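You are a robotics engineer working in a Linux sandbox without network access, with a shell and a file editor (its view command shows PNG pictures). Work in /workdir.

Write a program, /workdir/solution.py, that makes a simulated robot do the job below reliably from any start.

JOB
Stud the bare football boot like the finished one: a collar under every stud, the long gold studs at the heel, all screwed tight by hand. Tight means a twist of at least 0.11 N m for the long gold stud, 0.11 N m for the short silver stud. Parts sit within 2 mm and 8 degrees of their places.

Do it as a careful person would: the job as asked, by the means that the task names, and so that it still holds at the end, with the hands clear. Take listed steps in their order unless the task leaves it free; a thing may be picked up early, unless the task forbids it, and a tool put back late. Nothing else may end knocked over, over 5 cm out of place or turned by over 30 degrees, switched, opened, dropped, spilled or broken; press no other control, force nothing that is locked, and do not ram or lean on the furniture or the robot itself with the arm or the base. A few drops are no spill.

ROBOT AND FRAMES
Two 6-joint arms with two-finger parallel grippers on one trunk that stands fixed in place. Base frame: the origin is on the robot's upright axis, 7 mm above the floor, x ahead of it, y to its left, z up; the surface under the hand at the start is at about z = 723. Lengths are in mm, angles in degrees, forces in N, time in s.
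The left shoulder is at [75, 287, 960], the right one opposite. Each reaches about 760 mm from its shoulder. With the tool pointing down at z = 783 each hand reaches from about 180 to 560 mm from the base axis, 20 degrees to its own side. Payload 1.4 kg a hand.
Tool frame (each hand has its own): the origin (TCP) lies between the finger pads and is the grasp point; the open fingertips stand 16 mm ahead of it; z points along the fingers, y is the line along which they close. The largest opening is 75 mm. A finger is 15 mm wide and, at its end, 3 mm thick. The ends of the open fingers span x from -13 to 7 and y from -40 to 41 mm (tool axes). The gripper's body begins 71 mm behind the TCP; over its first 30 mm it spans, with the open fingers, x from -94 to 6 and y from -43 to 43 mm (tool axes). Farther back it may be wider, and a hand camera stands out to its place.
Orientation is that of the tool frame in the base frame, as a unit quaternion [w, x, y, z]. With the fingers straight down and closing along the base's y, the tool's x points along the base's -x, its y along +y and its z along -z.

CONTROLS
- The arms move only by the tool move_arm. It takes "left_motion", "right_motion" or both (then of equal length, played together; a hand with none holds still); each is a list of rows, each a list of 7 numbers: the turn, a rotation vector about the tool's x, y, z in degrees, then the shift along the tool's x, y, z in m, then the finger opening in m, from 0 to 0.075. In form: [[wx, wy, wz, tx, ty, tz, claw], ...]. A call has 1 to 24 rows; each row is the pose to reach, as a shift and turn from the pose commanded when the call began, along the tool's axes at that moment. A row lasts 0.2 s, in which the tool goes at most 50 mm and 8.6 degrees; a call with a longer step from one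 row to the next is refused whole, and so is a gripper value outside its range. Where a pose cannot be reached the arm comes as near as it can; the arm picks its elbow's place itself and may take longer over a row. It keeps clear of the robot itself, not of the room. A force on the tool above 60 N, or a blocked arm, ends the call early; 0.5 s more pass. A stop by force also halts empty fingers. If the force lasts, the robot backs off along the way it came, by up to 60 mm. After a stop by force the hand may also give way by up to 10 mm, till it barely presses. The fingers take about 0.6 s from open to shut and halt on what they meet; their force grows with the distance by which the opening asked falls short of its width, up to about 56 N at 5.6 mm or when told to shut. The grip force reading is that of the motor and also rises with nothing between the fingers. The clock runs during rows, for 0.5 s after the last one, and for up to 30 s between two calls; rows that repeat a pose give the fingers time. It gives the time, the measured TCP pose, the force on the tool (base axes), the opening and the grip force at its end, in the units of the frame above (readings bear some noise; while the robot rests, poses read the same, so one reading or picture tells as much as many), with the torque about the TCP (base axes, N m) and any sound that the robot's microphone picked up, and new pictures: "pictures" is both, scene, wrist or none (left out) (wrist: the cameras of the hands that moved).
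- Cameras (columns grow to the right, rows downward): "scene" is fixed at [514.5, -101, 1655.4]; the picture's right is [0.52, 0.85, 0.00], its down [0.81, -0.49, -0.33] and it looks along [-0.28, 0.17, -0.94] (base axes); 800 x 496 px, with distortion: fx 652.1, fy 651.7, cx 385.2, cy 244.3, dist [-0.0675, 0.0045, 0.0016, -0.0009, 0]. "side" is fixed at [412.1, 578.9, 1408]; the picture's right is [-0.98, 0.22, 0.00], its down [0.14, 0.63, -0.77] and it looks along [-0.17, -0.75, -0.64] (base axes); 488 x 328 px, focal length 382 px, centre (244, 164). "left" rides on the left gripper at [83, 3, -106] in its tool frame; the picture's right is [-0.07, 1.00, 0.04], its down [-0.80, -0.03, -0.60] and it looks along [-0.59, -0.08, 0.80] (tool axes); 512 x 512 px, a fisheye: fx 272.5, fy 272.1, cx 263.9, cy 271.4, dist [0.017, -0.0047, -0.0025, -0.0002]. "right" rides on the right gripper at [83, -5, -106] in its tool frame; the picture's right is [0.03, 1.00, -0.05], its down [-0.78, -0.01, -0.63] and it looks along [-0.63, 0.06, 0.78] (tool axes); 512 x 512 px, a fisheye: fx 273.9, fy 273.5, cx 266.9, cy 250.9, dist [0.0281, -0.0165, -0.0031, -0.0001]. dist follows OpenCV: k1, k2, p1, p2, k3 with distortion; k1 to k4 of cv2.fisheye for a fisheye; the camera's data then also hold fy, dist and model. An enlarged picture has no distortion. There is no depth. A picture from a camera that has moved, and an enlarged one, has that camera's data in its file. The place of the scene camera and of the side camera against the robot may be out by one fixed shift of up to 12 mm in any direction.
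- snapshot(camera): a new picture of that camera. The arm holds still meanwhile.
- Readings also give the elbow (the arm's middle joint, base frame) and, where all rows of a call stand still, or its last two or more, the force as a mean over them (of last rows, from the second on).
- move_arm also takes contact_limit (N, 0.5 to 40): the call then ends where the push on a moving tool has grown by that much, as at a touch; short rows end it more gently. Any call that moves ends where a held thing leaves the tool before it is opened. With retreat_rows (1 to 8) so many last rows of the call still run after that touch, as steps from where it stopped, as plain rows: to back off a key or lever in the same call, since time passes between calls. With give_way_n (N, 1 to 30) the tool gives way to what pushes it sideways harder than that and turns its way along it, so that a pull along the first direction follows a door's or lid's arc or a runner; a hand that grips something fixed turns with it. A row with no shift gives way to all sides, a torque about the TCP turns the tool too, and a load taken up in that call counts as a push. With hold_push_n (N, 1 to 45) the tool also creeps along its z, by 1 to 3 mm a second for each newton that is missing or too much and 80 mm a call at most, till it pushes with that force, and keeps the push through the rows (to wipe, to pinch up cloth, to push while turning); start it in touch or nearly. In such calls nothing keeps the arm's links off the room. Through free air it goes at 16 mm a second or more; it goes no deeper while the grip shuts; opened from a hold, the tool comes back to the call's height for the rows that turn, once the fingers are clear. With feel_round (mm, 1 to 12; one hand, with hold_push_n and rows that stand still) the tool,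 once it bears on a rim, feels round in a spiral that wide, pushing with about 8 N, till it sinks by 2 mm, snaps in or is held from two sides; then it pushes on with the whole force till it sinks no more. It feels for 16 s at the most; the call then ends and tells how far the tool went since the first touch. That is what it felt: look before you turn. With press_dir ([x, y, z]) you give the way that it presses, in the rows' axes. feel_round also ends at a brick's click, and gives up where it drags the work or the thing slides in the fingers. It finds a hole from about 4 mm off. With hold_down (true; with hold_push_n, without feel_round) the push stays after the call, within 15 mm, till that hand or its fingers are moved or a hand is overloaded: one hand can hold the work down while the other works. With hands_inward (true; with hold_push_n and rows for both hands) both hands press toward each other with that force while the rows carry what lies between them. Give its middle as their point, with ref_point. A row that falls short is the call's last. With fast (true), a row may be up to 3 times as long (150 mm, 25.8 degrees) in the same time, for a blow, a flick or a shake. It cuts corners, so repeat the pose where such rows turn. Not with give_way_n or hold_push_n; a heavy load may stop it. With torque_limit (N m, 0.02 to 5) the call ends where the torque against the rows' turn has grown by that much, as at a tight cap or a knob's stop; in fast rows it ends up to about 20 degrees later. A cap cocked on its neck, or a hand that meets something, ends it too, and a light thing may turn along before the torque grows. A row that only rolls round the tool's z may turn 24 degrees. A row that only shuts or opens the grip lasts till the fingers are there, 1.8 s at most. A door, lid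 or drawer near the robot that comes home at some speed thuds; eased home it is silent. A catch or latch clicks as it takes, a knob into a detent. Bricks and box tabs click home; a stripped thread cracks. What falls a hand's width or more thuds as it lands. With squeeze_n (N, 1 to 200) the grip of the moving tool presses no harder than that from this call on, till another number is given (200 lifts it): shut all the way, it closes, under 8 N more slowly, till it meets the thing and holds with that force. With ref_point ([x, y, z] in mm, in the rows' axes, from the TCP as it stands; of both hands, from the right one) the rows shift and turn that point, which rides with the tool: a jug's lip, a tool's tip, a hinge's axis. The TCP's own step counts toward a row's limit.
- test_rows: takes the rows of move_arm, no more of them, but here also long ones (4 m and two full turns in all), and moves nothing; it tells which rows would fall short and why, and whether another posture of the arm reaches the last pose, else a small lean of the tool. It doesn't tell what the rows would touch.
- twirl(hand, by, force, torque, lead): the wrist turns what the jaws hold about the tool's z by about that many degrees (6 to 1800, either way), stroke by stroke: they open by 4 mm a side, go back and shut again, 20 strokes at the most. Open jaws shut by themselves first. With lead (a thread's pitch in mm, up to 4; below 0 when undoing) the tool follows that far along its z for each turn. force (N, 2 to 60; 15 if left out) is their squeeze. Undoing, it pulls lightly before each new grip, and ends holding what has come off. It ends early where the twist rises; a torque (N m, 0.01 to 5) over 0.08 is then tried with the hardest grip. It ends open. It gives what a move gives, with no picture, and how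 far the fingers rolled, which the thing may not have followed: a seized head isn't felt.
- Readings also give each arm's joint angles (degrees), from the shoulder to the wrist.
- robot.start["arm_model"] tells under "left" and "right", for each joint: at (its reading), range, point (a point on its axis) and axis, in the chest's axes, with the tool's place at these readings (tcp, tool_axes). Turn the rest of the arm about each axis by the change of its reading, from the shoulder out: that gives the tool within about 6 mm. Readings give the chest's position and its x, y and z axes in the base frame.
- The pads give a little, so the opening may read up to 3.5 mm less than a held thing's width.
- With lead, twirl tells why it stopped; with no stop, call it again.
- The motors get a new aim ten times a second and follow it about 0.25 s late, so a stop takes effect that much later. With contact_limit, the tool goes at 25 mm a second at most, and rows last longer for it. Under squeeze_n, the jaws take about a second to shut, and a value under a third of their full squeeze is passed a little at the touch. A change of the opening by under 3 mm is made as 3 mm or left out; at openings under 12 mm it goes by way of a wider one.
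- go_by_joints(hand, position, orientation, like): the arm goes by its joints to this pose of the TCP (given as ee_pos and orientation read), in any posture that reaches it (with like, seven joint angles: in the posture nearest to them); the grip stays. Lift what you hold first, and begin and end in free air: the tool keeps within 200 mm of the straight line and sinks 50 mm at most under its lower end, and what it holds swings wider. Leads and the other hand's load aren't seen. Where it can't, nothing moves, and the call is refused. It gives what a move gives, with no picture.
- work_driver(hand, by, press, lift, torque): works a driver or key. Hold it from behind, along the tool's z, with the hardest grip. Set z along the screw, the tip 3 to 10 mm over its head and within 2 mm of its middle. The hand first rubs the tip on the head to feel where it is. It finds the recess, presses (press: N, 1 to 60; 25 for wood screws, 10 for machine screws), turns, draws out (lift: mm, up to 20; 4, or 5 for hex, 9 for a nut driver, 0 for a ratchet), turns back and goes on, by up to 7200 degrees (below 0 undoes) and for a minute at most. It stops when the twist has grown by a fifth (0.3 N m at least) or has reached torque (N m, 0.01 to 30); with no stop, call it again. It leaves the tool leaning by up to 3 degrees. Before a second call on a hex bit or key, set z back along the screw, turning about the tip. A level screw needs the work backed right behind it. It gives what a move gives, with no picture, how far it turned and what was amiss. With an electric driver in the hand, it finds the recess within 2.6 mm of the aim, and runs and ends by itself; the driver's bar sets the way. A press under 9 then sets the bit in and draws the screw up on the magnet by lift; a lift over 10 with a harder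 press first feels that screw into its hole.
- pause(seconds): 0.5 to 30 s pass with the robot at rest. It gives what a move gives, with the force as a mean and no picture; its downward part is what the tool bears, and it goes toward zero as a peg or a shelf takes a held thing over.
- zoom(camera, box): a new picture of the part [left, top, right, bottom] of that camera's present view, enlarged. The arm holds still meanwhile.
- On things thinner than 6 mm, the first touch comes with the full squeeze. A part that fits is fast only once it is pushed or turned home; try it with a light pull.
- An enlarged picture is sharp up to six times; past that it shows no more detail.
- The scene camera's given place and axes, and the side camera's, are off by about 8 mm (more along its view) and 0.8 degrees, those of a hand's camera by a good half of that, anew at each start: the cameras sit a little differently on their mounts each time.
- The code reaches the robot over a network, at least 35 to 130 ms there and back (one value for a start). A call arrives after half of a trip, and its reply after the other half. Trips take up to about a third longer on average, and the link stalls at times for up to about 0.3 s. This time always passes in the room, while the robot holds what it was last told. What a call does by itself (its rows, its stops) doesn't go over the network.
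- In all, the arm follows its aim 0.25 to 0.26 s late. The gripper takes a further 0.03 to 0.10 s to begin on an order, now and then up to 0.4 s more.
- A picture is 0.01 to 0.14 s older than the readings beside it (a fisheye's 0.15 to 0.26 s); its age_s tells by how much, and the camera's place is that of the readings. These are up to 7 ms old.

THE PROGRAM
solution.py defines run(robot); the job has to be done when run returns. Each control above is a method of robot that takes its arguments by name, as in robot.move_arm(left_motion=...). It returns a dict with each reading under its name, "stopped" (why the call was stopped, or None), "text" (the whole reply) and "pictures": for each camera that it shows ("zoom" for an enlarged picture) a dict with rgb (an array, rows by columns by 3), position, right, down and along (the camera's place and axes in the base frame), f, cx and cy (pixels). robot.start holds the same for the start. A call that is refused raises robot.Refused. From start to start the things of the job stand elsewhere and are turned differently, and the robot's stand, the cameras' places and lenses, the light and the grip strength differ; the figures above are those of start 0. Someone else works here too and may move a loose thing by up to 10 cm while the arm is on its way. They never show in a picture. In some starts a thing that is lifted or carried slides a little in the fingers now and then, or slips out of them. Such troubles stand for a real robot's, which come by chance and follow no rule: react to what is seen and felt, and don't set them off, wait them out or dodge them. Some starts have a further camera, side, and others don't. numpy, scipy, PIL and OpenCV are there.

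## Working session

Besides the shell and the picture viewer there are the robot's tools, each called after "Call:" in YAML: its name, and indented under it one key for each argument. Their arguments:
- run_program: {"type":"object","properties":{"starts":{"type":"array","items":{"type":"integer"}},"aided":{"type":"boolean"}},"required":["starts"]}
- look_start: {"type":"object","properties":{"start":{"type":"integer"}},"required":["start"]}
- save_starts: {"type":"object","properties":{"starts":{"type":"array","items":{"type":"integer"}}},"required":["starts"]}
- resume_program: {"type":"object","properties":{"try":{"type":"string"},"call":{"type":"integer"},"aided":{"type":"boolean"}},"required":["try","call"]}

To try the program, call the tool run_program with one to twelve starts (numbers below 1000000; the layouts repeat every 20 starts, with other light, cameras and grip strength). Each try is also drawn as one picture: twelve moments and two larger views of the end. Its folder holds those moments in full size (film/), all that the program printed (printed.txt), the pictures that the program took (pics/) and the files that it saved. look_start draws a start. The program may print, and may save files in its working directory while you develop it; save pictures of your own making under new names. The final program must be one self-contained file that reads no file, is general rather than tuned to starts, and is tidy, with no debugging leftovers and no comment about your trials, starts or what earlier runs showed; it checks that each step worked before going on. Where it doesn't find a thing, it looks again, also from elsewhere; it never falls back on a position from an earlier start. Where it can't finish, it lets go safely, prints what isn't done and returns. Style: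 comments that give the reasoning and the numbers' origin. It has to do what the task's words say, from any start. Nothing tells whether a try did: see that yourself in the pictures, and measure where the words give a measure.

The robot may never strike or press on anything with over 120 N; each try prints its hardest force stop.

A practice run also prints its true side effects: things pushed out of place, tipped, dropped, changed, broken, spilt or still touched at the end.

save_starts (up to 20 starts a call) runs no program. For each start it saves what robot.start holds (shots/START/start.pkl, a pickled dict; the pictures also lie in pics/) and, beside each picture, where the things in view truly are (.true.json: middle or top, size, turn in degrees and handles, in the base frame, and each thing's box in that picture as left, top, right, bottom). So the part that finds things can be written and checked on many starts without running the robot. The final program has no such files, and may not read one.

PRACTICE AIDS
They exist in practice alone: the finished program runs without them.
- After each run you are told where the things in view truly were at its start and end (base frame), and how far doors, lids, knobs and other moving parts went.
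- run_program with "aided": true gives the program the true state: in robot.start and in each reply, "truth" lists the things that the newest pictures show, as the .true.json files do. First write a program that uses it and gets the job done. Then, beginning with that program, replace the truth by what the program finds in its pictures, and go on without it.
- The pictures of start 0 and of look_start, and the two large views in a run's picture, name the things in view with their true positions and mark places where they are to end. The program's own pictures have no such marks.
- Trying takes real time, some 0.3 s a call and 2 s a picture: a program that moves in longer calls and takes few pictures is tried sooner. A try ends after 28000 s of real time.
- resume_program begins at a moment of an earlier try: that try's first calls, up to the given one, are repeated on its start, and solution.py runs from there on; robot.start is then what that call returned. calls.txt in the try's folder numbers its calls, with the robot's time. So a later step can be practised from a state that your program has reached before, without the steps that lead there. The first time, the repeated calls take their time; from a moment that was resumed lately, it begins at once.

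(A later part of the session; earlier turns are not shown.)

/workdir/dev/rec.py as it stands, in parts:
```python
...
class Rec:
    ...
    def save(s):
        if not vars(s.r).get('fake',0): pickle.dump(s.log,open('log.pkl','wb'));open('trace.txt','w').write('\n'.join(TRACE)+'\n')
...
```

Call:
run_program:
  starts: [200,201,202,203,204,205,206,207,208,209,210,211]

```text
start 200: the program ran to its end; ended at 3183 s after 2174 calls; force stops 0; side effects: none; picture: runs/043_start200/film.png
truly, at the start (base frame, mm): stud collar middle [343.0, 180.0, 742.0], turned -97.0 degrees; stud collar middle [336.0, 126.0, 742.0], turned -97.0 degrees; stud collar middle [329.0, 72.0, 742.0], turned -97.0 degrees; stud collar middle [397.0, 173.0, 742.0], turned -97.0 degrees; stud collar middle [390.0, 119.0, 742.0], turned -97.0 degrees; stud collar middle [383.0, 66.0, 742.0], turned -97.0 degrees; long gold stud middle [311.0, -54.0, 738.0], turned 3.0 degrees; long gold stud middle [288.0, -174.0, 738.0], turned -48.0 degrees; short silver stud middle [387.0, -4.0, 738.0], turned 84.0 degrees; short silver stud middle [300.0, -93.0, 738.0], turned -96.0 degrees; short silver stud middle [374.0, -149.0, 738.0], turned 73.0 degrees; short silver stud middle [386.0, -196.0, 738.0], turned 112.0 degrees; bare football boot middle [488.0, -111.0, 810.0], turned -97.0 degrees; finished football boot middle [527.0, 197.0, 821.0], turned -97.0 degrees; boot work board middle [433.0, 44.0, 734.0], turned -97.0 degrees
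truly, at the end (base frame, mm): stud collar middle [479.0, -11.0, 889.0], turned -120.0 degrees; stud collar middle [514.0, -140.0, 889.0], turned -142.0 degrees; stud collar middle [452.0, -182.0, 889.0], turned -133.0 degrees; stud collar middle [521.0, -16.0, 889.0], turned -124.0 degrees; stud collar middle [505.0, -188.0, 889.0], turned -156.0 degrees; stud collar middle [455.0, -132.0, 889.0], turned -129.0 degrees; long gold stud middle [479.0, -10.0, 897.0], turned 94.0 degrees; long gold stud middle [521.0, -16.0, 897.0], turned 146.0 degrees; short silver stud middle [514.0, -140.0, 895.0], turned 156.0 degrees; short silver stud middle [505.0, -188.0, 895.0], turned 141.0 degrees; short silver stud middle [452.0, -181.0, 895.0], turned 127.0 degrees; short silver stud middle [455.0, -132.0, 895.0], turned 159.0 degrees
far heel: long gold stud on its collar, twisted with 0.44 N m
near heel: long gold stud on its collar, twisted with 0.39 N m
far middle: short silver stud on its collar, twisted with 0.39 N m
far toe: short silver stud on its collar, twisted with 0.33 N m
near middle: short silver stud on its collar, twisted with 0.40 N m
near toe: short silver stud on its collar, twisted with 0.34 N m
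All six studs are on their collars and tight.

start 201: the program ran to its end; ended at 2978 s after 1880 calls; force stops 0; side effects: none; picture: runs/043_start201/film.png
truly, at the start (base frame, mm): stud collar middle [301.0, 141.0, 743.0], turned -92.0 degrees; stud collar middle [299.0, 90.0, 743.0], turned -92.0 degrees; stud collar middle [297.0, 38.0, 743.0], turned -92.0 degrees; stud collar middle [353.0, 140.0, 743.0], turned -92.0 degrees; stud collar middle [351.0, 88.0, 743.0], turned -92.0 degrees; stud collar middle [349.0, 36.0, 743.0], turned -92.0 degrees; long gold stud middle [235.0, 11.0, 731.0], turned 57.0 degrees; long gold stud middle [352.0, -238.0, 739.0], turned -55.0 degrees; short silver stud middle [351.0, -25.0, 739.0], turned -52.0 degrees; short silver stud middle [355.0, -157.0, 739.0], turned 37.0 degrees; short silver stud middle [278.0, -132.0, 739.0], turned -71.0 degrees; short silver stud middle [333.0, -325.0, 731.0], turned 79.0 degrees; bare football boot middle [464.0, -124.0, 809.0], turned -92.0 degrees; finished football boot middle [475.0, 173.0, 819.0], turned -92.0 degrees; boot work board middle [398.0, 20.0, 735.0], turned -92.0 degrees
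truly, at the end (base frame, mm): stud collar middle [432.0, -192.0, 884.0], turned -146.0 degrees; stud collar middle [488.0, -148.0, 884.0], turned -138.0 degrees; stud collar middle [446.0, -27.0, 884.0], turned -111.0 degrees; stud collar middle [487.0, -30.0, 884.0], turned -137.0 degrees; stud collar middle [431.0, -145.0, 884.0], turned -128.0 degrees; stud collar middle [483.0, -194.0, 884.0], turned -136.0 degrees; long gold stud middle [446.0, -27.0, 892.0], turned -27.0 degrees; long gold stud middle [487.0, -29.0, 892.0], turned -68.0 degrees; short silver stud middle [432.0, -145.0, 889.0], turned -31.0 degrees; short silver stud middle [483.0, -195.0, 889.0], turned -21.0 degrees; short silver stud middle [432.0, -192.0, 889.0], turned -62.0 degrees; short silver stud middle [488.0, -148.0, 889.0], turned -11.0 degrees; bare football boot middle [461.0, -119.0, 809.0], turned -93.0 degrees
far heel: long gold stud on its collar, twisted with 0.28 N m
near heel: the right arm did not get to its aim: out of reach
near heel: long gold stud on its collar, twisted with 0.31 N m
far middle: short silver stud on its collar, twisted with 0.24 N m
far toe: short silver stud on its collar, twisted with 0.31 N m
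near middle: short silver stud on its collar, twisted with 0.30 N m
near toe: short silver stud on its collar, twisted with 0.28 N m
All six studs are on their collars and tight.

start 202: the program ran to its end; ended at 2802 s after 1940 calls; force stops 0; side effects: none; picture: runs/043_start202/film.png
truly, at the start (base frame, mm): stud collar middle [321.0, 116.0, 746.0], turned -101.0 degrees; stud collar middle [310.0, 63.0, 746.0], turned -101.0 degrees; stud collar middle [299.0, 11.0, 746.0], turned -101.0 degrees; stud collar middle [373.0, 105.0, 746.0], turned -101.0 degrees; stud collar middle [363.0, 53.0, 746.0], turned -101.0 degrees; stud collar middle [352.0, 0.0, 746.0], turned -101.0 degrees; long gold stud middle [261.0, -97.0, 741.0], turned 56.0 degrees; long gold stud middle [340.0, -226.0, 741.0], turned -31.0 degrees; short silver stud middle [278.0, -26.0, 741.0], turned -114.0 degrees; short silver stud middle [289.0, -153.0, 750.0], turned -101.0 degrees; short silver stud middle [226.0, -218.0, 741.0], turned 53.0 degrees; short silver stud middle [226.0, -269.0, 741.0], turned -100.0 degrees; bare football boot middle [443.0, -182.0, 813.0], turned -101.0 degrees; finished football boot middle [503.0, 119.0, 824.0], turned -101.0 degrees; boot work board middle [400.0, -24.0, 737.0], turned -101.0 degrees
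truly, at the end (base frame, mm): stud collar middle [449.0, -259.0, 891.0], turned -159.0 degrees; stud collar middle [406.0, -199.0, 891.0], turned -145.0 degrees; stud collar middle [397.0, -246.0, 891.0], turned -147.0 degrees; stud collar middle [463.0, -212.0, 891.0], turned -152.0 degrees; stud collar middle [483.0, -92.0, 891.0], turned -149.0 degrees; stud collar middle [443.0, -81.0, 891.0], turned -128.0 degrees; long gold stud middle [484.0, -91.0, 899.0], turned -140.0 degrees; long gold stud middle [443.0, -82.0, 899.0], turned -132.0 degrees; short silver stud middle [449.0, -259.0, 897.0], turned -133.0 degrees; short silver stud middle [463.0, -212.0, 897.0], turned -41.0 degrees; short silver stud middle [406.0, -199.0, 897.0], turned -143.0 degrees; short silver stud middle [398.0, -247.0, 897.0], turned -133.0 degrees; bare football boot middle [441.0, -178.0, 813.0], turned -104.0 degrees
far heel: the long gold stud no longer sits well in the fingers
far heel: long gold stud on its collar, twisted with 0.34 N m
near heel: long gold stud on its collar, twisted with 0.35 N m
far middle: short silver stud on its collar, twisted with 0.34 N m
far toe: short silver stud on its collar, twisted with 0.33 N m
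near middle: short silver stud on its collar, twisted with 0.37 N m
near toe: short silver stud on its collar, twisted with 0.34 N m
All six studs are on their collars and tight.

start 203: the program ran to its end; ended at 2539 s after 1711 calls; force stops 0; side effects: none; picture: runs/043_start203/film.png
truly, at the start (base frame, mm): stud collar middle [380.0, 53.0, 748.0], turned -99.0 degrees; stud collar middle [371.0, 1.0, 748.0], turned -99.0 degrees; stud collar middle [363.0, -52.0, 748.0], turned -99.0 degrees; stud collar middle [432.0, 44.0, 748.0], turned -99.0 degrees; stud collar middle [423.0, -8.0, 748.0], turned -99.0 degrees; stud collar middle [415.0, -60.0, 748.0], turned -99.0 degrees; long gold stud middle [421.0, -145.0, 744.0], turned 75.0 degrees; long gold stud middle [304.0, -318.0, 744.0], turned 35.0 degrees; short silver stud middle [296.0, -42.0, 735.0], turned 156.0 degrees; short silver stud middle [360.0, -213.0, 751.0], turned -99.0 degrees; short silver stud middle [332.0, -248.0, 749.0], turned 176.0 degrees; short silver stud middle [298.0, -392.0, 735.0], turned -131.0 degrees; bare football boot middle [512.0, -236.0, 814.0], turned -99.0 degrees; boot work board middle [463.0, -82.0, 739.0], turned -99.0 degrees; finished football boot middle [559.0, 63.0, 825.0], turned -99.0 degrees
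truly, at the end (base frame, mm): stud collar middle [524.0, -311.0, 891.0], turned -159.0 degrees; stud collar middle [473.0, -303.0, 891.0], turned -143.0 degrees; stud collar middle [546.0, -145.0, 891.0], turned -100.0 degrees; stud collar middle [534.0, -265.0, 891.0], turned -125.0 degrees; stud collar middle [506.0, -138.0, 891.0], turned -120.0 degrees; stud collar middle [478.0, -255.0, 891.0], turned -129.0 degrees; long gold stud middle [506.0, -137.0, 899.0], turned -129.0 degrees; long gold stud middle [546.0, -144.0, 899.0], turned -144.0 degrees; short silver stud middle [478.0, -255.0, 896.0], turned -119.0 degrees; short silver stud middle [535.0, -264.0, 896.0], turned -21.0 degrees; short silver stud middle [524.0, -311.0, 896.0], turned -52.0 degrees; short silver stud middle [473.0, -303.0, 896.0], turned 146.0 degrees
far heel: long gold stud on its collar, twisted with 0.30 N m
far middle: short silver stud on its collar, twisted with 0.31 N m
near heel: long gold stud on its collar, twisted with 0.35 N m
far toe: short silver stud on its collar, twisted with 0.23 N m
near middle: short silver stud on its collar, twisted with 0.30 N m
near toe: short silver stud on its collar, twisted with 0.30 N m
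All six studs are on their collars and tight.

start 204: the program ran to its end; ended at 3100 s after 2082 calls; force stops 0; side effects: none; picture: runs/043_start204/film.png
truly, at the start (base frame, mm): stud collar middle [398.0, 39.0, 742.0], turned -99.0 degrees; stud collar middle [390.0, -11.0, 742.0], turned -99.0 degrees; stud collar middle [383.0, -62.0, 742.0], turned -99.0 degrees; stud collar middle [449.0, 32.0, 742.0], turned -99.0 degrees; stud collar middle [441.0, -19.0, 742.0], turned -144.0 degrees; stud collar middle [433.0, -70.0, 742.0], turned -99.0 degrees; long gold stud middle [447.0, -182.0, 738.0], turned -9.0 degrees; long gold stud middle [395.0, -296.0, 738.0], turned -15.0 degrees; short silver stud middle [332.0, -136.0, 733.0], turned -108.0 degrees; short silver stud middle [412.0, -260.0, 738.0], turned -125.0 degrees; short silver stud middle [341.0, -273.0, 738.0], turned 155.0 degrees; short silver stud middle [421.0, -380.0, 738.0], turned 111.0 degrees; bare football boot middle [529.0, -240.0, 807.0], turned -99.0 degrees; boot work board middle [480.0, -91.0, 734.0], turned -99.0 degrees; finished football boot middle [572.0, 51.0, 818.0], turned -99.0 degrees
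truly, at the end (base frame, mm): stud collar middle [495.0, -258.0, 881.0], turned -146.0 degrees; stud collar middle [522.0, -144.0, 881.0], turned -124.0 degrees; stud collar middle [550.0, -268.0, 881.0], turned -145.0 degrees; stud collar middle [540.0, -313.0, 881.0], turned -144.0 degrees; stud collar middle [490.0, -305.0, 881.0], turned 166.0 degrees; stud collar middle [561.0, -151.0, 881.0], turned -99.0 degrees; long gold stud middle [562.0, -150.0, 889.0], turned 173.0 degrees; long gold stud middle [522.0, -144.0, 889.0], turned 178.0 degrees; short silver stud middle [496.0, -259.0, 887.0], turned 102.0 degrees; short silver stud middle [541.0, -313.0, 887.0], turned -165.0 degrees; short silver stud middle [491.0, -305.0, 887.0], turned -176.0 degrees; short silver stud middle [551.0, -268.0, 887.0], turned -151.0 degrees
far heel: long gold stud on its collar, twisted with 0.25 N m
far middle: short silver stud on its collar, twisted with 0.24 N m
near heel: long gold stud on its collar, twisted with 0.25 N m
far toe: short silver stud on its collar, twisted with 0.24 N m
near middle: short silver stud on its collar, twisted with 0.24 N m
near toe: short silver stud on its collar, twisted with 0.26 N m
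All six studs are on their collars and tight.

start 205: the program ran to its end; ended at 2815 s after 1935 calls; force stops 0; side effects: none; picture: runs/043_start205/film.png
truly, at the start (base frame, mm): stud collar middle [413.0, -1.0, 751.0], turned -101.0 degrees; stud collar middle [403.0, -52.0, 751.0], turned -101.0 degrees; stud collar middle [392.0, -104.0, 751.0], turned -101.0 degrees; stud collar middle [464.0, -11.0, 751.0], turned -101.0 degrees; stud collar middle [454.0, -62.0, 751.0], turned -101.0 degrees; stud collar middle [444.0, -114.0, 751.0], turned -101.0 degrees; long gold stud middle [318.0, -140.0, 738.0], turned -112.0 degrees; long gold stud middle [395.0, -378.0, 747.0], turned 119.0 degrees; short silver stud middle [464.0, -214.0, 747.0], turned -89.0 degrees; short silver stud middle [417.0, -254.0, 747.0], turned -172.0 degrees; short silver stud middle [417.0, -325.0, 747.0], turned 128.0 degrees; short silver stud middle [376.0, -418.0, 747.0], turned 127.0 degrees; bare football boot middle [534.0, -292.0, 817.0], turned -101.0 degrees; boot work board middle [491.0, -138.0, 743.0], turned -101.0 degrees; finished football boot middle [592.0, 3.0, 828.0], turned -101.0 degrees
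truly, at the end (base frame, mm): stud collar middle [531.0, -193.0, 893.0], turned -129.0 degrees; stud collar middle [570.0, -203.0, 893.0], turned -104.0 degrees; stud collar middle [496.0, -309.0, 893.0], turned -111.0 degrees; stud collar middle [539.0, -367.0, 893.0], turned -147.0 degrees; stud collar middle [488.0, -356.0, 893.0], turned -148.0 degrees; stud collar middle [552.0, -322.0, 893.0], turned -126.0 degrees; long gold stud middle [571.0, -202.0, 901.0], turned -18.0 degrees; long gold stud middle [531.0, -193.0, 902.0], turned -17.0 degrees; short silver stud middle [552.0, -321.0, 899.0], turned 9.0 degrees; short silver stud middle [489.0, -356.0, 899.0], turned -20.0 degrees; short silver stud middle [539.0, -367.0, 899.0], turned -22.0 degrees; short silver stud middle [497.0, -309.0, 899.0], turned -34.0 degrees; bare football boot middle [531.0, -288.0, 817.0], turned -103.0 degrees
far heel: the long gold stud no longer sits well in the fingers
far heel: long gold stud on its collar, twisted with 0.35 N m
far middle: short silver stud on its collar, twisted with 0.35 N m
far toe: short silver stud on its collar, twisted with 0.33 N m
near heel: long gold stud on its collar, twisted with 0.33 N m
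near middle: short silver stud on its collar, twisted with 0.39 N m
near toe: short silver stud on its collar, twisted with 0.37 N m
All six studs are on their collars and tight.

start 206: the program ran to its end; ended at 4123 s after 2925 calls; force stops 0; side effects: none; picture: runs/043_start206/film.png
truly, at the start (base frame, mm): stud collar middle [422.0, 165.0, 746.0], turned -81.0 degrees; stud collar middle [431.0, 111.0, 746.0], turned -81.0 degrees; stud collar middle [439.0, 57.0, 746.0], turned -81.0 degrees; stud collar middle [476.0, 174.0, 746.0], turned -81.0 degrees; stud collar middle [484.0, 120.0, 746.0], turned -81.0 degrees; stud collar middle [493.0, 66.0, 746.0], turned -81.0 degrees; long gold stud middle [513.0, -22.0, 741.0], turned 36.0 degrees; long gold stud middle [586.0, -248.0, 741.0], turned -124.0 degrees; short silver stud middle [378.0, 61.0, 732.0], turned 61.0 degrees; short silver stud middle [525.0, -104.0, 741.0], turned -163.0 degrees; short silver stud middle [539.0, -155.0, 741.0], turned 140.0 degrees; short silver stud middle [548.0, -261.0, 741.0], turned -68.0 degrees; finished football boot middle [595.0, 234.0, 826.0], turned -81.0 degrees; boot work board middle [548.0, 60.0, 737.0], turned -81.0 degrees; bare football boot middle [645.0, -75.0, 814.0], turned -81.0 degrees
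truly, at the end (base frame, mm): stud collar middle [651.0, 27.0, 894.0], turned -95.0 degrees; stud collar middle [609.0, 21.0, 894.0], turned -88.0 degrees; stud collar middle [620.0, -104.0, 894.0], turned -101.0 degrees; stud collar middle [678.0, -95.0, 894.0], turned -112.0 degrees; stud collar middle [630.0, -152.0, 894.0], turned -116.0 degrees; stud collar middle [683.0, -144.0, 894.0], turned -120.0 degrees; long gold stud middle [609.0, 21.0, 902.0], turned -151.0 degrees; long gold stud middle [651.0, 28.0, 902.0], turned -153.0 degrees; short silver stud middle [683.0, -144.0, 899.0], turned -173.0 degrees; short silver stud middle [630.0, -152.0, 899.0], turned -167.0 degrees; short silver stud middle [619.0, -103.0, 899.0], turned -166.0 degrees; short silver stud middle [678.0, -94.0, 899.0], turned -173.0 degrees
far heel: long gold stud on its collar, twisted with 0.36 N m
far middle: the short silver stud no longer sits well in the fingers
far middle: short silver stud on its collar, twisted with 0.33 N m
far toe: short silver stud on its collar, twisted with 0.36 N m
near heel: the long gold stud no longer sits well in the fingers
near heel: long gold stud on its collar, twisted with 0.38 N m
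near middle: short silver stud on its collar, twisted with 0.37 N m
near toe: short silver stud on its collar, twisted with 0.33 N m
All six studs are on their collars and tight.

start 207: the program ran to its end; ended at 3282 s after 2235 calls; force stops 0; side effects: none; picture: runs/043_start207/film.png
truly, at the start (base frame, mm): stud collar middle [315.0, 115.0, 751.0], turned -82.0 degrees; stud collar middle [323.0, 62.0, 751.0], turned -82.0 degrees; stud collar middle [330.0, 9.0, 751.0], turned -82.0 degrees; stud collar middle [368.0, 123.0, 751.0], turned -82.0 degrees; stud collar middle [376.0, 70.0, 751.0], turned -82.0 degrees; stud collar middle [383.0, 17.0, 751.0], turned -82.0 degrees; long gold stud middle [395.0, -105.0, 747.0], turned 38.0 degrees; long gold stud middle [453.0, -228.0, 747.0], turned 67.0 degrees; short silver stud middle [271.0, -46.0, 738.0], turned 2.0 degrees; short silver stud middle [342.0, -132.0, 747.0], turned 155.0 degrees; short silver stud middle [402.0, -170.0, 747.0], turned 42.0 degrees; short silver stud middle [464.0, -286.0, 747.0], turned -164.0 degrees; finished football boot middle [486.0, 179.0, 829.0], turned -82.0 degrees; bare football boot middle [529.0, -125.0, 818.0], turned -82.0 degrees; boot work board middle [437.0, 10.0, 743.0], turned -82.0 degrees
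truly, at the end (base frame, mm): stud collar middle [570.0, -141.0, 896.0], turned -95.0 degrees; stud collar middle [576.0, -189.0, 896.0], turned -108.0 degrees; stud collar middle [524.0, -199.0, 896.0], turned -84.0 degrees; stud collar middle [500.0, -30.0, 896.0], turned -81.0 degrees; stud collar middle [541.0, -22.0, 896.0], turned -102.0 degrees; stud collar middle [513.0, -152.0, 896.0], turned -126.0 degrees; long gold stud middle [500.0, -29.0, 904.0], turned -86.0 degrees; long gold stud middle [541.0, -22.0, 904.0], turned -81.0 degrees; short silver stud middle [571.0, -141.0, 902.0], turned -115.0 degrees; short silver stud middle [513.0, -151.0, 902.0], turned -124.0 degrees; short silver stud middle [524.0, -198.0, 902.0], turned -95.0 degrees; short silver stud middle [576.0, -189.0, 902.0], turned -126.0 degrees
far heel: long gold stud on its collar, twisted with 0.33 N m
far middle: the right hand has lost its hold
far middle: short silver stud on its collar, twisted with 0.34 N m
far toe: short silver stud on its collar, twisted with 0.35 N m
near heel: long gold stud on its collar, twisted with 0.35 N m
near middle: short silver stud on its collar, twisted with 0.33 N m
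near toe: short silver stud on its collar, twisted with 0.35 N m
All six studs are on their collars and tight.

start 208: the program ran to its end; ended at 3031 s after 1970 calls; force stops 0; side effects: none; picture: runs/043_start208/film.png
truly, at the start (base frame, mm): stud collar middle [280.0, 140.0, 748.0], turned -83.0 degrees; stud collar middle [287.0, 87.0, 748.0], turned -83.0 degrees; stud collar middle [294.0, 33.0, 748.0], turned 134.0 degrees; stud collar middle [334.0, 147.0, 748.0], turned -83.0 degrees; stud collar middle [340.0, 94.0, 748.0], turned -83.0 degrees; stud collar middle [347.0, 40.0, 748.0], turned -83.0 degrees; long gold stud middle [307.0, -70.0, 744.0], turned 23.0 degrees; long gold stud middle [373.0, -180.0, 744.0], turned 145.0 degrees; short silver stud middle [246.0, -31.0, 735.0], turned -50.0 degrees; short silver stud middle [305.0, -114.0, 744.0], turned -141.0 degrees; short silver stud middle [308.0, -159.0, 744.0], turned -44.0 degrees; short silver stud middle [296.0, -238.0, 744.0], turned 83.0 degrees; finished football boot middle [453.0, 202.0, 827.0], turned -83.0 degrees; bare football boot middle [492.0, -104.0, 815.0], turned -83.0 degrees; boot work board middle [400.0, 32.0, 739.0], turned -83.0 degrees
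truly, at the end (base frame, mm): stud collar middle [475.0, -181.0, 894.0], turned -128.0 degrees; stud collar middle [466.0, -133.0, 894.0], turned -120.0 degrees; stud collar middle [527.0, -175.0, 894.0], turned 96.0 degrees; stud collar middle [502.0, -5.0, 894.0], turned -84.0 degrees; stud collar middle [461.0, -9.0, 894.0], turned -106.0 degrees; stud collar middle [525.0, -126.0, 894.0], turned -105.0 degrees; long gold stud middle [460.0, -10.0, 902.0], turned 5.0 degrees; long gold stud middle [502.0, -5.0, 902.0], turned 28.0 degrees; short silver stud middle [475.0, -181.0, 899.0], turned 24.0 degrees; short silver stud middle [528.0, -175.0, 899.0], turned 39.0 degrees; short silver stud middle [466.0, -133.0, 899.0], turned 32.0 degrees; short silver stud middle [525.0, -126.0, 899.0], turned 51.0 degrees; finished football boot middle [453.0, 203.0, 827.0], turned -83.0 degrees
far heel: long gold stud on its collar, twisted with 0.35 N m
far middle: short silver stud on its collar, twisted with 0.33 N m
near heel: long gold stud on its collar, twisted with 0.35 N m
far toe: short silver stud on its collar, twisted with 0.36 N m
near middle: short silver stud on its collar, twisted with 0.34 N m
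near toe: short silver stud on its collar, twisted with 0.40 N m
All six studs are on their collars and tight.

start 209: the program ran to its end; ended at 2636 s after 1729 calls; force stops 0; side effects: none; picture: runs/043_start209/film.png
truly, at the start (base frame, mm): stud collar middle [293.0, 12.0, 754.0], turned 53.0 degrees; stud collar middle [287.0, -42.0, 754.0], turned -96.0 degrees; stud collar middle [281.0, -96.0, 754.0], turned -96.0 degrees; stud collar middle [347.0, 6.0, 754.0], turned -96.0 degrees; stud collar middle [341.0, -48.0, 754.0], turned -96.0 degrees; stud collar middle [335.0, -102.0, 754.0], turned -96.0 degrees; long gold stud middle [331.0, -224.0, 750.0], turned 17.0 degrees; long gold stud middle [317.0, -380.0, 750.0], turned 140.0 degrees; short silver stud middle [282.0, -134.0, 750.0], turned 140.0 degrees; short silver stud middle [353.0, -278.0, 750.0], turned 86.0 degrees; short silver stud middle [238.0, -306.0, 750.0], turned 132.0 degrees; short silver stud middle [302.0, -414.0, 750.0], turned -64.0 degrees; bare football boot middle [442.0, -278.0, 822.0], turned -96.0 degrees; boot work board middle [385.0, -122.0, 746.0], turned -96.0 degrees; finished football boot middle [477.0, 31.0, 833.0], turned -96.0 degrees
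truly, at the end (base frame, mm): stud collar middle [460.0, -355.0, 901.0], turned -10.0 degrees; stud collar middle [431.0, -178.0, 901.0], turned -124.0 degrees; stud collar middle [407.0, -349.0, 901.0], turned -150.0 degrees; stud collar middle [468.0, -306.0, 901.0], turned -143.0 degrees; stud collar middle [409.0, -300.0, 901.0], turned -139.0 degrees; stud collar middle [473.0, -182.0, 901.0], turned -117.0 degrees; long gold stud middle [473.0, -182.0, 909.0], turned 145.0 degrees; long gold stud middle [431.0, -178.0, 909.0], turned 154.0 degrees; short silver stud middle [407.0, -349.0, 907.0], turned 110.0 degrees; short silver stud middle [409.0, -300.0, 907.0], turned 154.0 degrees; short silver stud middle [468.0, -306.0, 907.0], turned 163.0 degrees; short silver stud middle [460.0, -355.0, 907.0], turned 158.0 degrees; bare football boot middle [442.0, -275.0, 822.0], turned -96.0 degrees
far heel: long gold stud on its collar, twisted with 0.32 N m
far middle: short silver stud on its collar, twisted with 0.39 N m
far toe: short silver stud on its collar, twisted with 0.35 N m
near heel: long gold stud on its collar, twisted with 0.33 N m
near toe: short silver stud on its collar, twisted with 0.32 N m
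near middle: short silver stud on its collar, twisted with 0.32 N m
All six studs are on their collars and tight.

start 210: the program ran to its end; ended at 2664 s after 1886 calls; force stops 0; side effects: none; picture: runs/043_start210/film.png
truly, at the start (base frame, mm): stud collar middle [347.0, 123.0, 756.0], turned -78.0 degrees; stud collar middle [357.0, 73.0, 756.0], turned -78.0 degrees; stud collar middle [368.0, 23.0, 756.0], turned -78.0 degrees; stud collar middle [397.0, 134.0, 756.0], turned -78.0 degrees; stud collar middle [408.0, 83.0, 756.0], turned -78.0 degrees; stud collar middle [418.0, 33.0, 756.0], turned -78.0 degrees; long gold stud middle [412.0, -84.0, 762.0], turned 156.0 degrees; long gold stud middle [398.0, -256.0, 752.0], turned 8.0 degrees; short silver stud middle [443.0, -77.0, 752.0], turned -125.0 degrees; short silver stud middle [372.0, -158.0, 752.0], turned -157.0 degrees; short silver stud middle [429.0, -168.0, 760.0], turned -78.0 degrees; short silver stud middle [564.0, -298.0, 743.0], turned -96.0 degrees; finished football boot middle [507.0, 195.0, 831.0], turned -78.0 degrees; bare football boot middle [567.0, -94.0, 821.0], turned -78.0 degrees; boot work board middle [470.0, 29.0, 748.0], turned -78.0 degrees
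truly, at the end (base frame, mm): stud collar middle [544.0, -123.0, 895.0], turned -110.0 degrees; stud collar middle [568.0, 2.0, 895.0], turned -83.0 degrees; stud collar middle [555.0, -168.0, 895.0], turned -94.0 degrees; stud collar middle [598.0, -112.0, 895.0], turned -34.0 degrees; stud collar middle [529.0, -6.0, 895.0], turned -68.0 degrees; stud collar middle [605.0, -158.0, 895.0], turned -102.0 degrees; long gold stud middle [568.0, 3.0, 903.0], turned 148.0 degrees; long gold stud middle [529.0, -5.0, 903.0], turned 124.0 degrees; short silver stud middle [556.0, -167.0, 901.0], turned 108.0 degrees; short silver stud middle [605.0, -157.0, 901.0], turned 68.0 degrees; short silver stud middle [599.0, -111.0, 901.0], turned -123.0 degrees; short silver stud middle [544.0, -122.0, 901.0], turned 69.0 degrees; finished football boot middle [507.0, 196.0, 831.0], turned -78.0 degrees
far heel: a long gold stud is no longer where it was seen
far heel: long gold stud on its collar, twisted with 0.22 N m
far middle: short silver stud on its collar, twisted with 0.26 N m
far toe: short silver stud on its collar, twisted with 0.24 N m
near heel: long gold stud on its collar, twisted with 0.23 N m
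near middle: short silver stud on its collar, twisted with 0.28 N m
near toe: short silver stud on its collar, twisted with 0.26 N m
All six studs are on their collars and tight.

start 211: the program ran to its end; ended at 4205 s after 3107 calls; force stops 0; side effects: none; picture: runs/043_start211/film.png
truly, at the start (base frame, mm): stud collar middle [296.0, 258.0, 754.0], turned -82.0 degrees; stud collar middle [304.0, 204.0, 754.0], turned -82.0 degrees; stud collar middle [312.0, 151.0, 754.0], turned -82.0 degrees; stud collar middle [350.0, 266.0, 754.0], turned -82.0 degrees; stud collar middle [358.0, 212.0, 754.0], turned -82.0 degrees; stud collar middle [366.0, 159.0, 754.0], turned -82.0 degrees; long gold stud middle [309.0, 22.0, 750.0], turned 167.0 degrees; long gold stud middle [430.0, -78.0, 750.0], turned 35.0 degrees; short silver stud middle [264.0, 34.0, 741.0], turned 63.0 degrees; short silver stud middle [358.0, -9.0, 758.0], turned -82.0 degrees; short silver stud middle [364.0, -54.0, 758.0], turned -25.0 degrees; short silver stud middle [346.0, -141.0, 750.0], turned -30.0 degrees; finished football boot middle [469.0, 323.0, 833.0], turned -82.0 degrees; boot work board middle [419.0, 151.0, 746.0], turned -82.0 degrees; bare football boot middle [514.0, 16.0, 822.0], turned -82.0 degrees
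truly, at the end (base frame, mm): stud collar middle [521.0, 115.0, 901.0], turned -116.0 degrees; stud collar middle [550.0, -56.0, 901.0], turned -114.0 degrees; stud collar middle [488.0, -15.0, 901.0], turned -107.0 degrees; stud collar middle [497.0, -63.0, 901.0], turned -128.0 degrees; stud collar middle [546.0, -6.0, 901.0], turned -108.0 degrees; stud collar middle [479.0, 109.0, 901.0], turned -98.0 degrees; long gold stud middle [910.0, 220.0, 741.0], turned 100.0 degrees; long gold stud middle [521.0, 115.0, 909.0], turned -68.0 degrees; short silver stud middle [488.0, -14.0, 907.0], turned -44.0 degrees; short silver stud middle [550.0, -55.0, 907.0], turned 97.0 degrees; short silver stud middle [547.0, -6.0, 907.0], turned 174.0 degrees; short silver stud middle [498.0, -63.0, 907.0], turned -54.0 degrees; finished football boot middle [469.0, 324.0, 833.0], turned -82.0 degrees
far heel: the left hand has lost its hold
far heel: the fingers found no long gold stud on its socket
far heel: a long gold stud is no longer where it was seen
far heel: long gold stud on its collar, twisted with 0.26 N m
near heel: no loose long gold stud is to be seen
near heel: no loose long gold stud is to be seen
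near heel: no loose long gold stud is to be seen
near heel: no loose long gold stud is to be seen
near heel: no loose long gold stud is to be seen
near heel: no loose long gold stud is to be seen
far middle: short silver stud on its collar, twisted with 0.25 N m
far toe: short silver stud on its collar, twisted with 0.32 N m
near middle: short silver stud on its collar, twisted with 0.35 N m
near toe: short silver stud on its collar, twisted with 0.28 N m
Not done: near heel long gold stud
```

```bash
cd /workdir; ls runs/043_start211 | head; grep -n -i "left the tool\|thud\|stopped" runs/043_start211/calls.txt | head -10 | cut -c1-300; head -3 runs/043_start211/calls.txt | cut -c1-250; ls runs/043_start211/pics | wc -l
```

```text
calls.txt
film
film.png
pics
printed.txt
solution.py
1 2.5 s move_arm
2 3.6 s go_by_joints
3 6.0 s move_arm
2926
```

View /workdir/runs/043_start211/film.png

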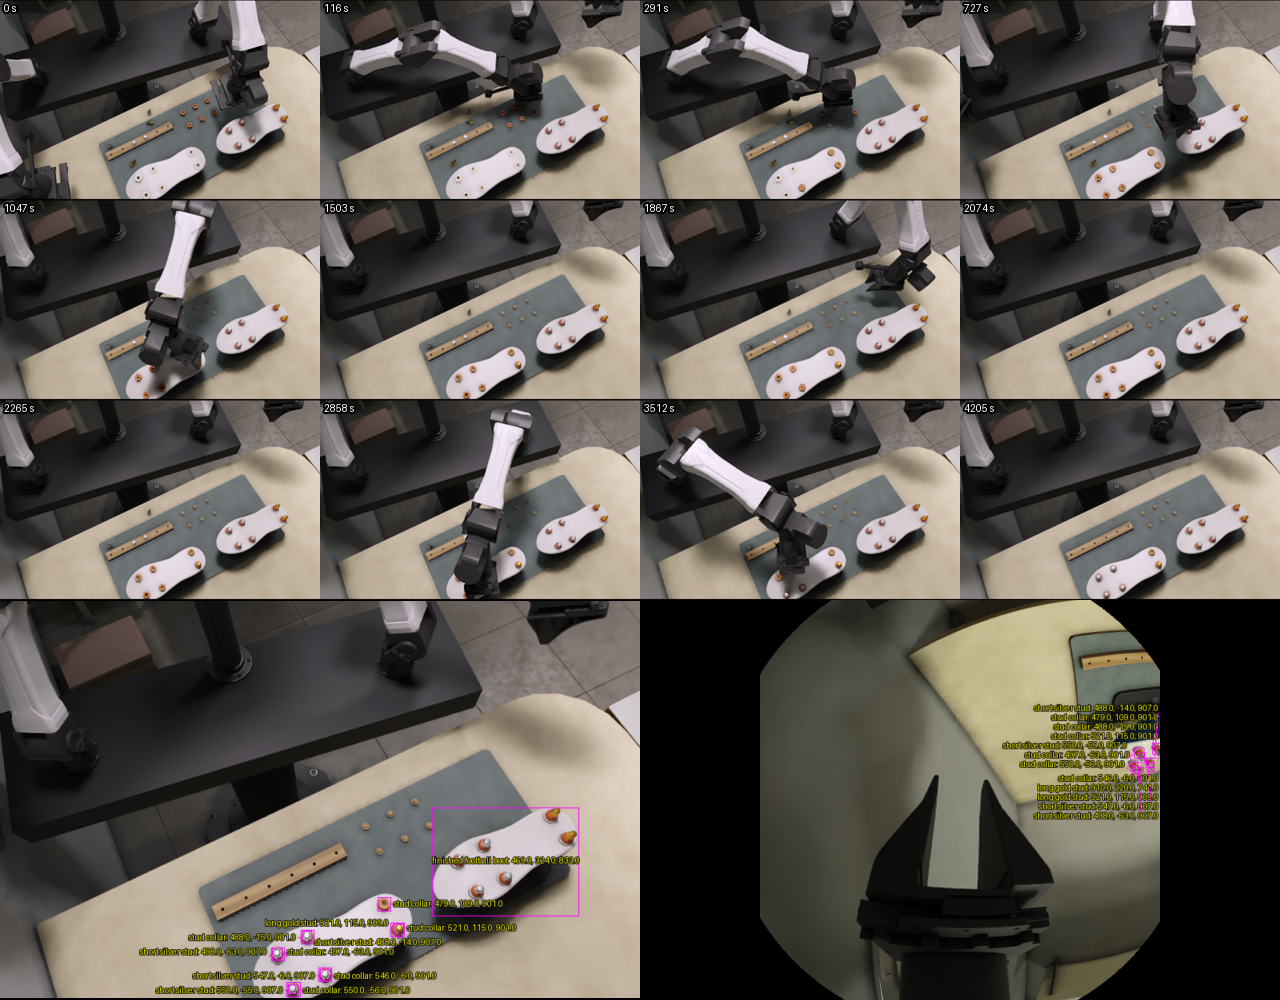

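```bash
cd /workdir; ls -ld --time-style=full-iso runs/043_*/film.png | awk '{print $6,$7,$9}'; cmp solution.py dev/final_043.py && echo same; awk '$2>690 && $2<900' runs/043_start211/calls.txt | awk '{printf "%s:%s:%s ", $1,$2,substr($4,1,2)}'; ls runs/043_start211/pics | sed -n 1,12p; df -h /workdir | tail -1
```

```text
1970-01-01 00:00:00.000000000 runs/043_start200/film.png
1970-01-01 00:00:00.000000000 runs/043_start201/film.png
1970-01-01 00:00:00.000000000 runs/043_start202/film.png
1970-01-01 00:00:00.000000000 runs/043_start203/film.png
1970-01-01 00:00:00.000000000 runs/043_start204/film.png
1970-01-01 00:00:00.000000000 runs/043_start205/film.png
1970-01-01 00:00:00.000000000 runs/043_start206/film.png
1970-01-01 00:00:00.000000000 runs/043_start207/film.png
1970-01-01 00:00:00.000000000 runs/043_start208/film.png
1970-01-01 00:00:00.000000000 runs/043_start209/film.png
1970-01-01 00:00:00.000000000 runs/043_start210/film.png
1970-01-01 00:00:00.000000000 runs/043_start211/film.png
same
506:692.6:zo 507:693.2:zo 508:698.3:zo 509:699.5:zo 510:700.2:zo 511:700.9:zo 512:704.0:zo 513:704.7:zo 514:705.4:zo 515:706.0:zo 516:707.9:zo 517:716.4:zo 518:727.2:mo 519:731.8:mo 520:732.9:pa 521:733.0:sn 522:733.1:zo 523:736.4:mo 524:737.5:pa 525:737.5:sn 526:737.7:zo 527:738.7:mo 528:740.8:mo 529:741.9:pa 530:742.0:sn 531:742.1:zo 532:743.1:mo 533:744.1:mo 534:745.9:mo 535:748.4:mo 536:754.2:mo 537:758.6:mo 538:761.0:mo 539:762.1:pa 540:762.1:sn 541:762.2:zo 542:763.9:mo 543:764.9:mo 544:767.3:mo 545:772.9:mo 546:774.0:pa 547:774.1:sn 548:774.2:zo 549:778.6:mo 550:779.7:pa 551:779.8:sn 552:779.9:zo 553:783.2:mo 554:784.3:pa 555:784.4:sn 556:784.5:zo 557:785.5:mo 558:786.5:mo 559:788.7:mo 560:789.8:pa 561:789.9:sn 562:790.0:zo 563:791.0:mo 564:792.0:mo 565:793.0:mo 566:794.0:mo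 567:795.0:mo 568:796.6:mo 569:799.1:mo 570:802.2:mo 571:804.6:mo 572:805.6:pa 573:805.7:sn 574:805.8:zo 575:807.5:mo 576:808.5:mo 577:809.5:mo 578:810.9:mo 579:813.3:mo 580:817.3:mo 581:818.4:pa 582:818.6:sn 583:818.7:zo 584:824.3:mo 585:828.7:mo 586:829.8:pa 587:829.9:sn 588:830.0:zo 589:835.0:mo 590:839.4:mo 591:840.5:pa 592:844.5:mo 593:846.4:mo 594:846.5:sn 595:846.7:zo 596:847.3:sn 597:847.5:zo 598:848.8:zo 599:850.0:zo 600:853.6:zo 601:854.4:zo 602:855.1:zo 603:858.0:zo 604:861.5:zo 605:862.1:zo 606:862.7:zo 607:864.0:zo 608:864.5:zo 609:865.9:zo 610:866.4:zo 611:867.4:zo 612:868.3:zo 613:873.5:zo 614:884.8:mo 615:889.2:mo 616:890.3:pa 617:890.4:sn 618:890.5:zo 619:894.6:mo 620:899.0:mo 000_left.json
000_left.png
000_right.json
000_right.png
000_scene.json
000_scene.png
000_side.json
000_side.png
008_scene.json
008_scene.png
014_right.json
014_right.png
/dev/vda        252G   21G   61G  26% /
```

```bash
cd /workdir; awk '$4=="pause" && p=="pause"{print "double pause at",$1,$2} {p=$4}' runs/043_start211/calls.txt | head -3; k=$(awk '$4=="pause" && p=="pause"{print $1; exit} {p=$4}' runs/043_start211/calls.txt); awk -v k=$k '$1>k-45 && $1<k+6 {printf "%s:%s:%s ", $1,$2,substr($4,1,2)}' runs/043_start211/calls.txt; echo; ls runs/043_start211/pics | grep png | awk -F_ -v k=$k '$1+0>k-45 && $1+0<k+6' | tr '\n' ' '
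```

```text
double pause at 443 598.2
399:552.3:pa 400:552.4:sn 401:552.5:zo 402:553.5:mo 403:554.7:mo 404:555.7:mo 405:556.7:mo 406:558.7:mo 407:559.8:pa 408:559.9:sn 409:560.0:zo 410:561.0:mo 411:562.0:mo 412:563.0:mo 413:564.0:mo 414:565.0:mo 415:566.0:mo 416:567.0:mo 417:569.3:mo 418:571.8:mo 419:575.8:mo 420:579.6:mo 421:580.7:pa 422:580.8:sn 423:580.9:zo 424:582.1:pa 425:582.2:sn 426:582.3:zo 427:584.5:mo 428:585.6:pa 429:585.7:sn 430:585.9:zo 431:587.1:mo 432:588.1:mo 433:589.1:mo 434:590.3:pa 435:590.4:sn 436:590.5:zo 437:591.8:mo 438:592.9:pa 439:593.0:sn 440:593.1:zo 441:596.0:mo 442:597.1:pa 443:598.2:pa 444:599.2:mo 445:601.9:mo 446:605.4:mo 447:608.8:mo 448:611.0:mo 
405_right.png 406_zoom.png 413_left.png 414_zoom.png 416_left.png 417_zoom.png 419_left.png 420_zoom.png 422_left.png 423_zoom.png 425_left.png 428_left.png 430_left.png 432_left.png 436_left.png 437_zoom.png 440_left.png 441_zoom.png 
```

```bash
cd /workdir && cmp solution.py dev/final_043.py && echo same && python3 -m py_compile solution.py && wc -l solution.py && grep -nE "open\(|pickle|imread|imwrite|np\.load|truth" solution.py; ls -d */ ; find . -maxdepth 3 -type d -name "*211*"
```

```text
same
2352 solution.py
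__pycache__/
dev/
pics/
runs/
shots/
start0/
./runs/043_start211
```

```bash
cd /workdir/runs/043_start211 && tail -n 15 printed.txt; sed -n 428,446p calls.txt | cut -c1-220; python3 - <<'E'
from PIL import Image
import glob
fs=[f for n in ("432_left","436_left","437_zoom","440_left","441_zoom") for f in glob.glob(f"pics/{n}*.png")]
print(fs)
ims=[Image.open(f).convert("RGB").resize((400,400)) for f in fs]
W=Image.new("RGB",(1200,800))
for i,m in enumerate(ims): W.paste(m,((i%3)*400,(i//3)*400))
W.save("/tmp/fail211.png")
E
```

```text
far heel: the left hand has lost its hold
far heel: the fingers found no long gold stud on its socket
far heel: a long gold stud is no longer where it was seen
far heel: long gold stud on its collar, twisted with 0.26 N m
near heel: no loose long gold stud is to be seen
near heel: no loose long gold stud is to be seen
near heel: no loose long gold stud is to be seen
near heel: no loose long gold stud is to be seen
near heel: no loose long gold stud is to be seen
near heel: no loose long gold stud is to be seen
far middle: short silver stud on its collar, twisted with 0.25 N m
far toe: short silver stud on its collar, twisted with 0.32 N m
near middle: short silver stud on its collar, twisted with 0.35 N m
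near toe: short silver stud on its collar, twisted with 0.28 N m
Not done: near heel long gold stud
428 585.6 s pause
429 585.7 s snapshot
430 585.9 s zoom
431 587.1 s move_arm
432 588.1 s move_arm
433 589.1 s move_arm
434 590.3 s pause
435 590.4 s snapshot
436 590.5 s zoom
437 591.8 s move_arm
438 592.9 s pause
439 593.0 s snapshot
440 593.1 s zoom
441 596.0 s move_arm
442 597.1 s pause
443 598.2 s pause
444 599.2 s move_arm
445 601.9 s move_arm
446 605.4 s move_arm
['pics/432_left.png', 'pics/436_left.png', 'pics/437_zoom.png', 'pics/440_left.png', 'pics/441_zoom.png']
```

View /tmp/fail211.png

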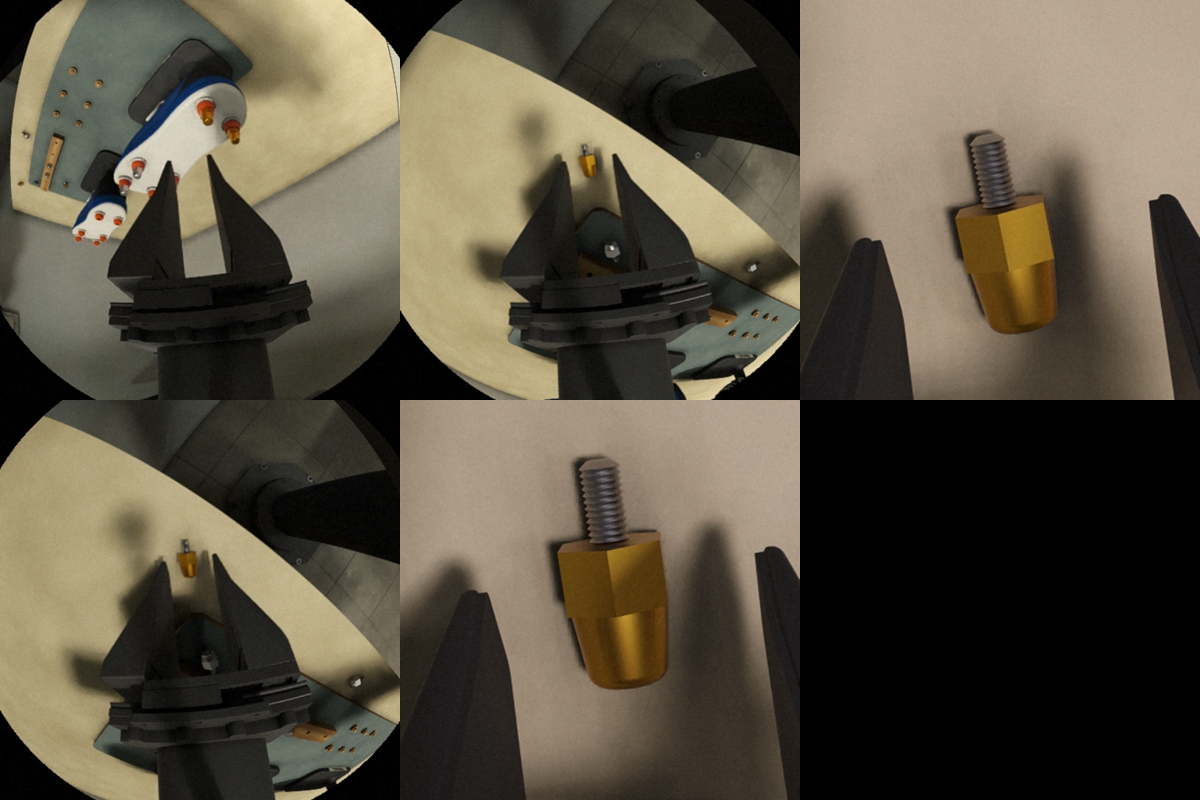

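```bash
cd /workdir/runs/043_start211 && cat printed.txt; ls; sed -n 441,530p calls.txt | cut -c1-200 | paste -sd'|' ; ls pics | grep png | awk -F_ '$1>=441 && $1<=560' | paste -sd' '; grep -n "lost its hold\|found no" /workdir/solution.py
```

```text
far heel: the left hand has lost its hold
far heel: the fingers found no long gold stud on its socket
far heel: a long gold stud is no longer where it was seen
far heel: long gold stud on its collar, twisted with 0.26 N m
near heel: no loose long gold stud is to be seen
near heel: no loose long gold stud is to be seen
near heel: no loose long gold stud is to be seen
near heel: no loose long gold stud is to be seen
near heel: no loose long gold stud is to be seen
near heel: no loose long gold stud is to be seen
far middle: short silver stud on its collar, twisted with 0.25 N m
far toe: short silver stud on its collar, twisted with 0.32 N m
near middle: short silver stud on its collar, twisted with 0.35 N m
near toe: short silver stud on its collar, twisted with 0.28 N m
Not done: near heel long gold stud
calls.txt
film
film.png
pics
printed.txt
solution.py
441 596.0 s move_arm|442 597.1 s pause|443 598.2 s pause|444 599.2 s move_arm|445 601.9 s move_arm|446 605.4 s move_arm|447 608.8 s move_arm|448 611.0 s move_arm|449 611.1 s snapshot|450 611.3 s zoom|451 611.8 s snapshot|452 612.1 s zoom|453 612.8 s zoom|454 614.7 s zoom|455 615.4 s zoom|456 618.9 s zoom|457 619.6 s zoom|458 622.5 s zoom|459 626.6 s zoom|460 627.2 s zoom|461 627.9 s zoom|462 631.0 s zoom|463 631.6 s zoom|464 632.2 s zoom|465 632.8 s zoom|466 634.0 s zoom|467 644.1 s zoom|468 646.0 s move_arm|469 649.9 s move_arm|470 653.2 s move_arm|471 655.3 s move_arm|472 656.3 s pause|473 656.4 s snapshot|474 656.6 s zoom|475 658.6 s move_arm|476 659.7 s pause|477 659.8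 s snapshot|478 660.0 s zoom|479 661.0 s move_arm|480 662.0 s move_arm|481 663.0 s move_arm|482 664.0 s move_arm|483 665.0 s move_arm|484 666.0 s move_arm|485 666.8 s move_arm|486 668.4 s move_arm|487 669.5 s pause|488 669.5 s snapshot|489 669.8 s zoom|490 670.9 s move_arm|491 671.8 s move_arm|492 673.0 s move_arm|493 674.6 s move_arm|494 675.7 s pause|495 676.9 s move_arm|496 680.4 s move_arm|497 683.8 s move_arm|498 685.6 s move_arm|499 685.7 s snapshot|500 685.9 s zoom|501 686.5 s snapshot|502 686.8 s zoom|503 688.1 s zoom|504 689.3 s zoom|505 689.9 s zoom|506 692.6 s zoom|507 693.2 s zoom|508 698.3 s zoom|509 699.5 s zoom|510 700.2 s zoom|511 700.9 s zoom|512 704.0 s zoom|513 704.7 s zoom|514 705.4 s zoom|515 706.0 s zoom|516 707.9 s zoom|517 716.4 s zoom|518 727.2 s move_arm|519 731.8 s move_arm|520 732.9 s pause|521 733.0 s snapshot|522 733.1 s zoom|523 736.4 s move_arm|524 737.5 s pause|525 737.5 s snapshot|526 737.7 s zoom|527 738.7 s move_arm|528 740.8 s move_arm|529 741.9 s pause|530 742.0 s snapshot
441_zoom.png 449_left.png 450_zoom.png 463_left.png 464_zoom.png 466_left.png 467_zoom.png 471_left.png 472_zoom.png 477_left.png 478_zoom.png 481_left.png 482_zoom.png 491_scene.png 492_zoom.png 493_scene.png 494_zoom.png 495_zoom.png 496_zoom.png 497_zoom.png 498_zoom.png 499_zoom.png 500_zoom.png 501_zoom.png 502_zoom.png 503_zoom.png 504_zoom.png 505_zoom.png 506_zoom.png 507_zoom.png 508_zoom.png 509_zoom.png 516_left.png 517_zoom.png 520_left.png 521_zoom.png 531_left.png 532_zoom.png 543_scene.png 544_zoom.png 545_scene.png 546_zoom.png 547_zoom.png 548_zoom.png 549_zoom.png 550_zoom.png 551_zoom.png 552_zoom.png 553_zoom.png 554_zoom.png 555_zoom.png 556_zoom.png 557_zoom.png 558_zoom.png 559_zoom.png 560_zoom.png
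882:                raise Slip(f"the {self.hand} hand has lost its hold")
2236:            raise Setback(f"the fingers found no {shape.name} on its socket")
```

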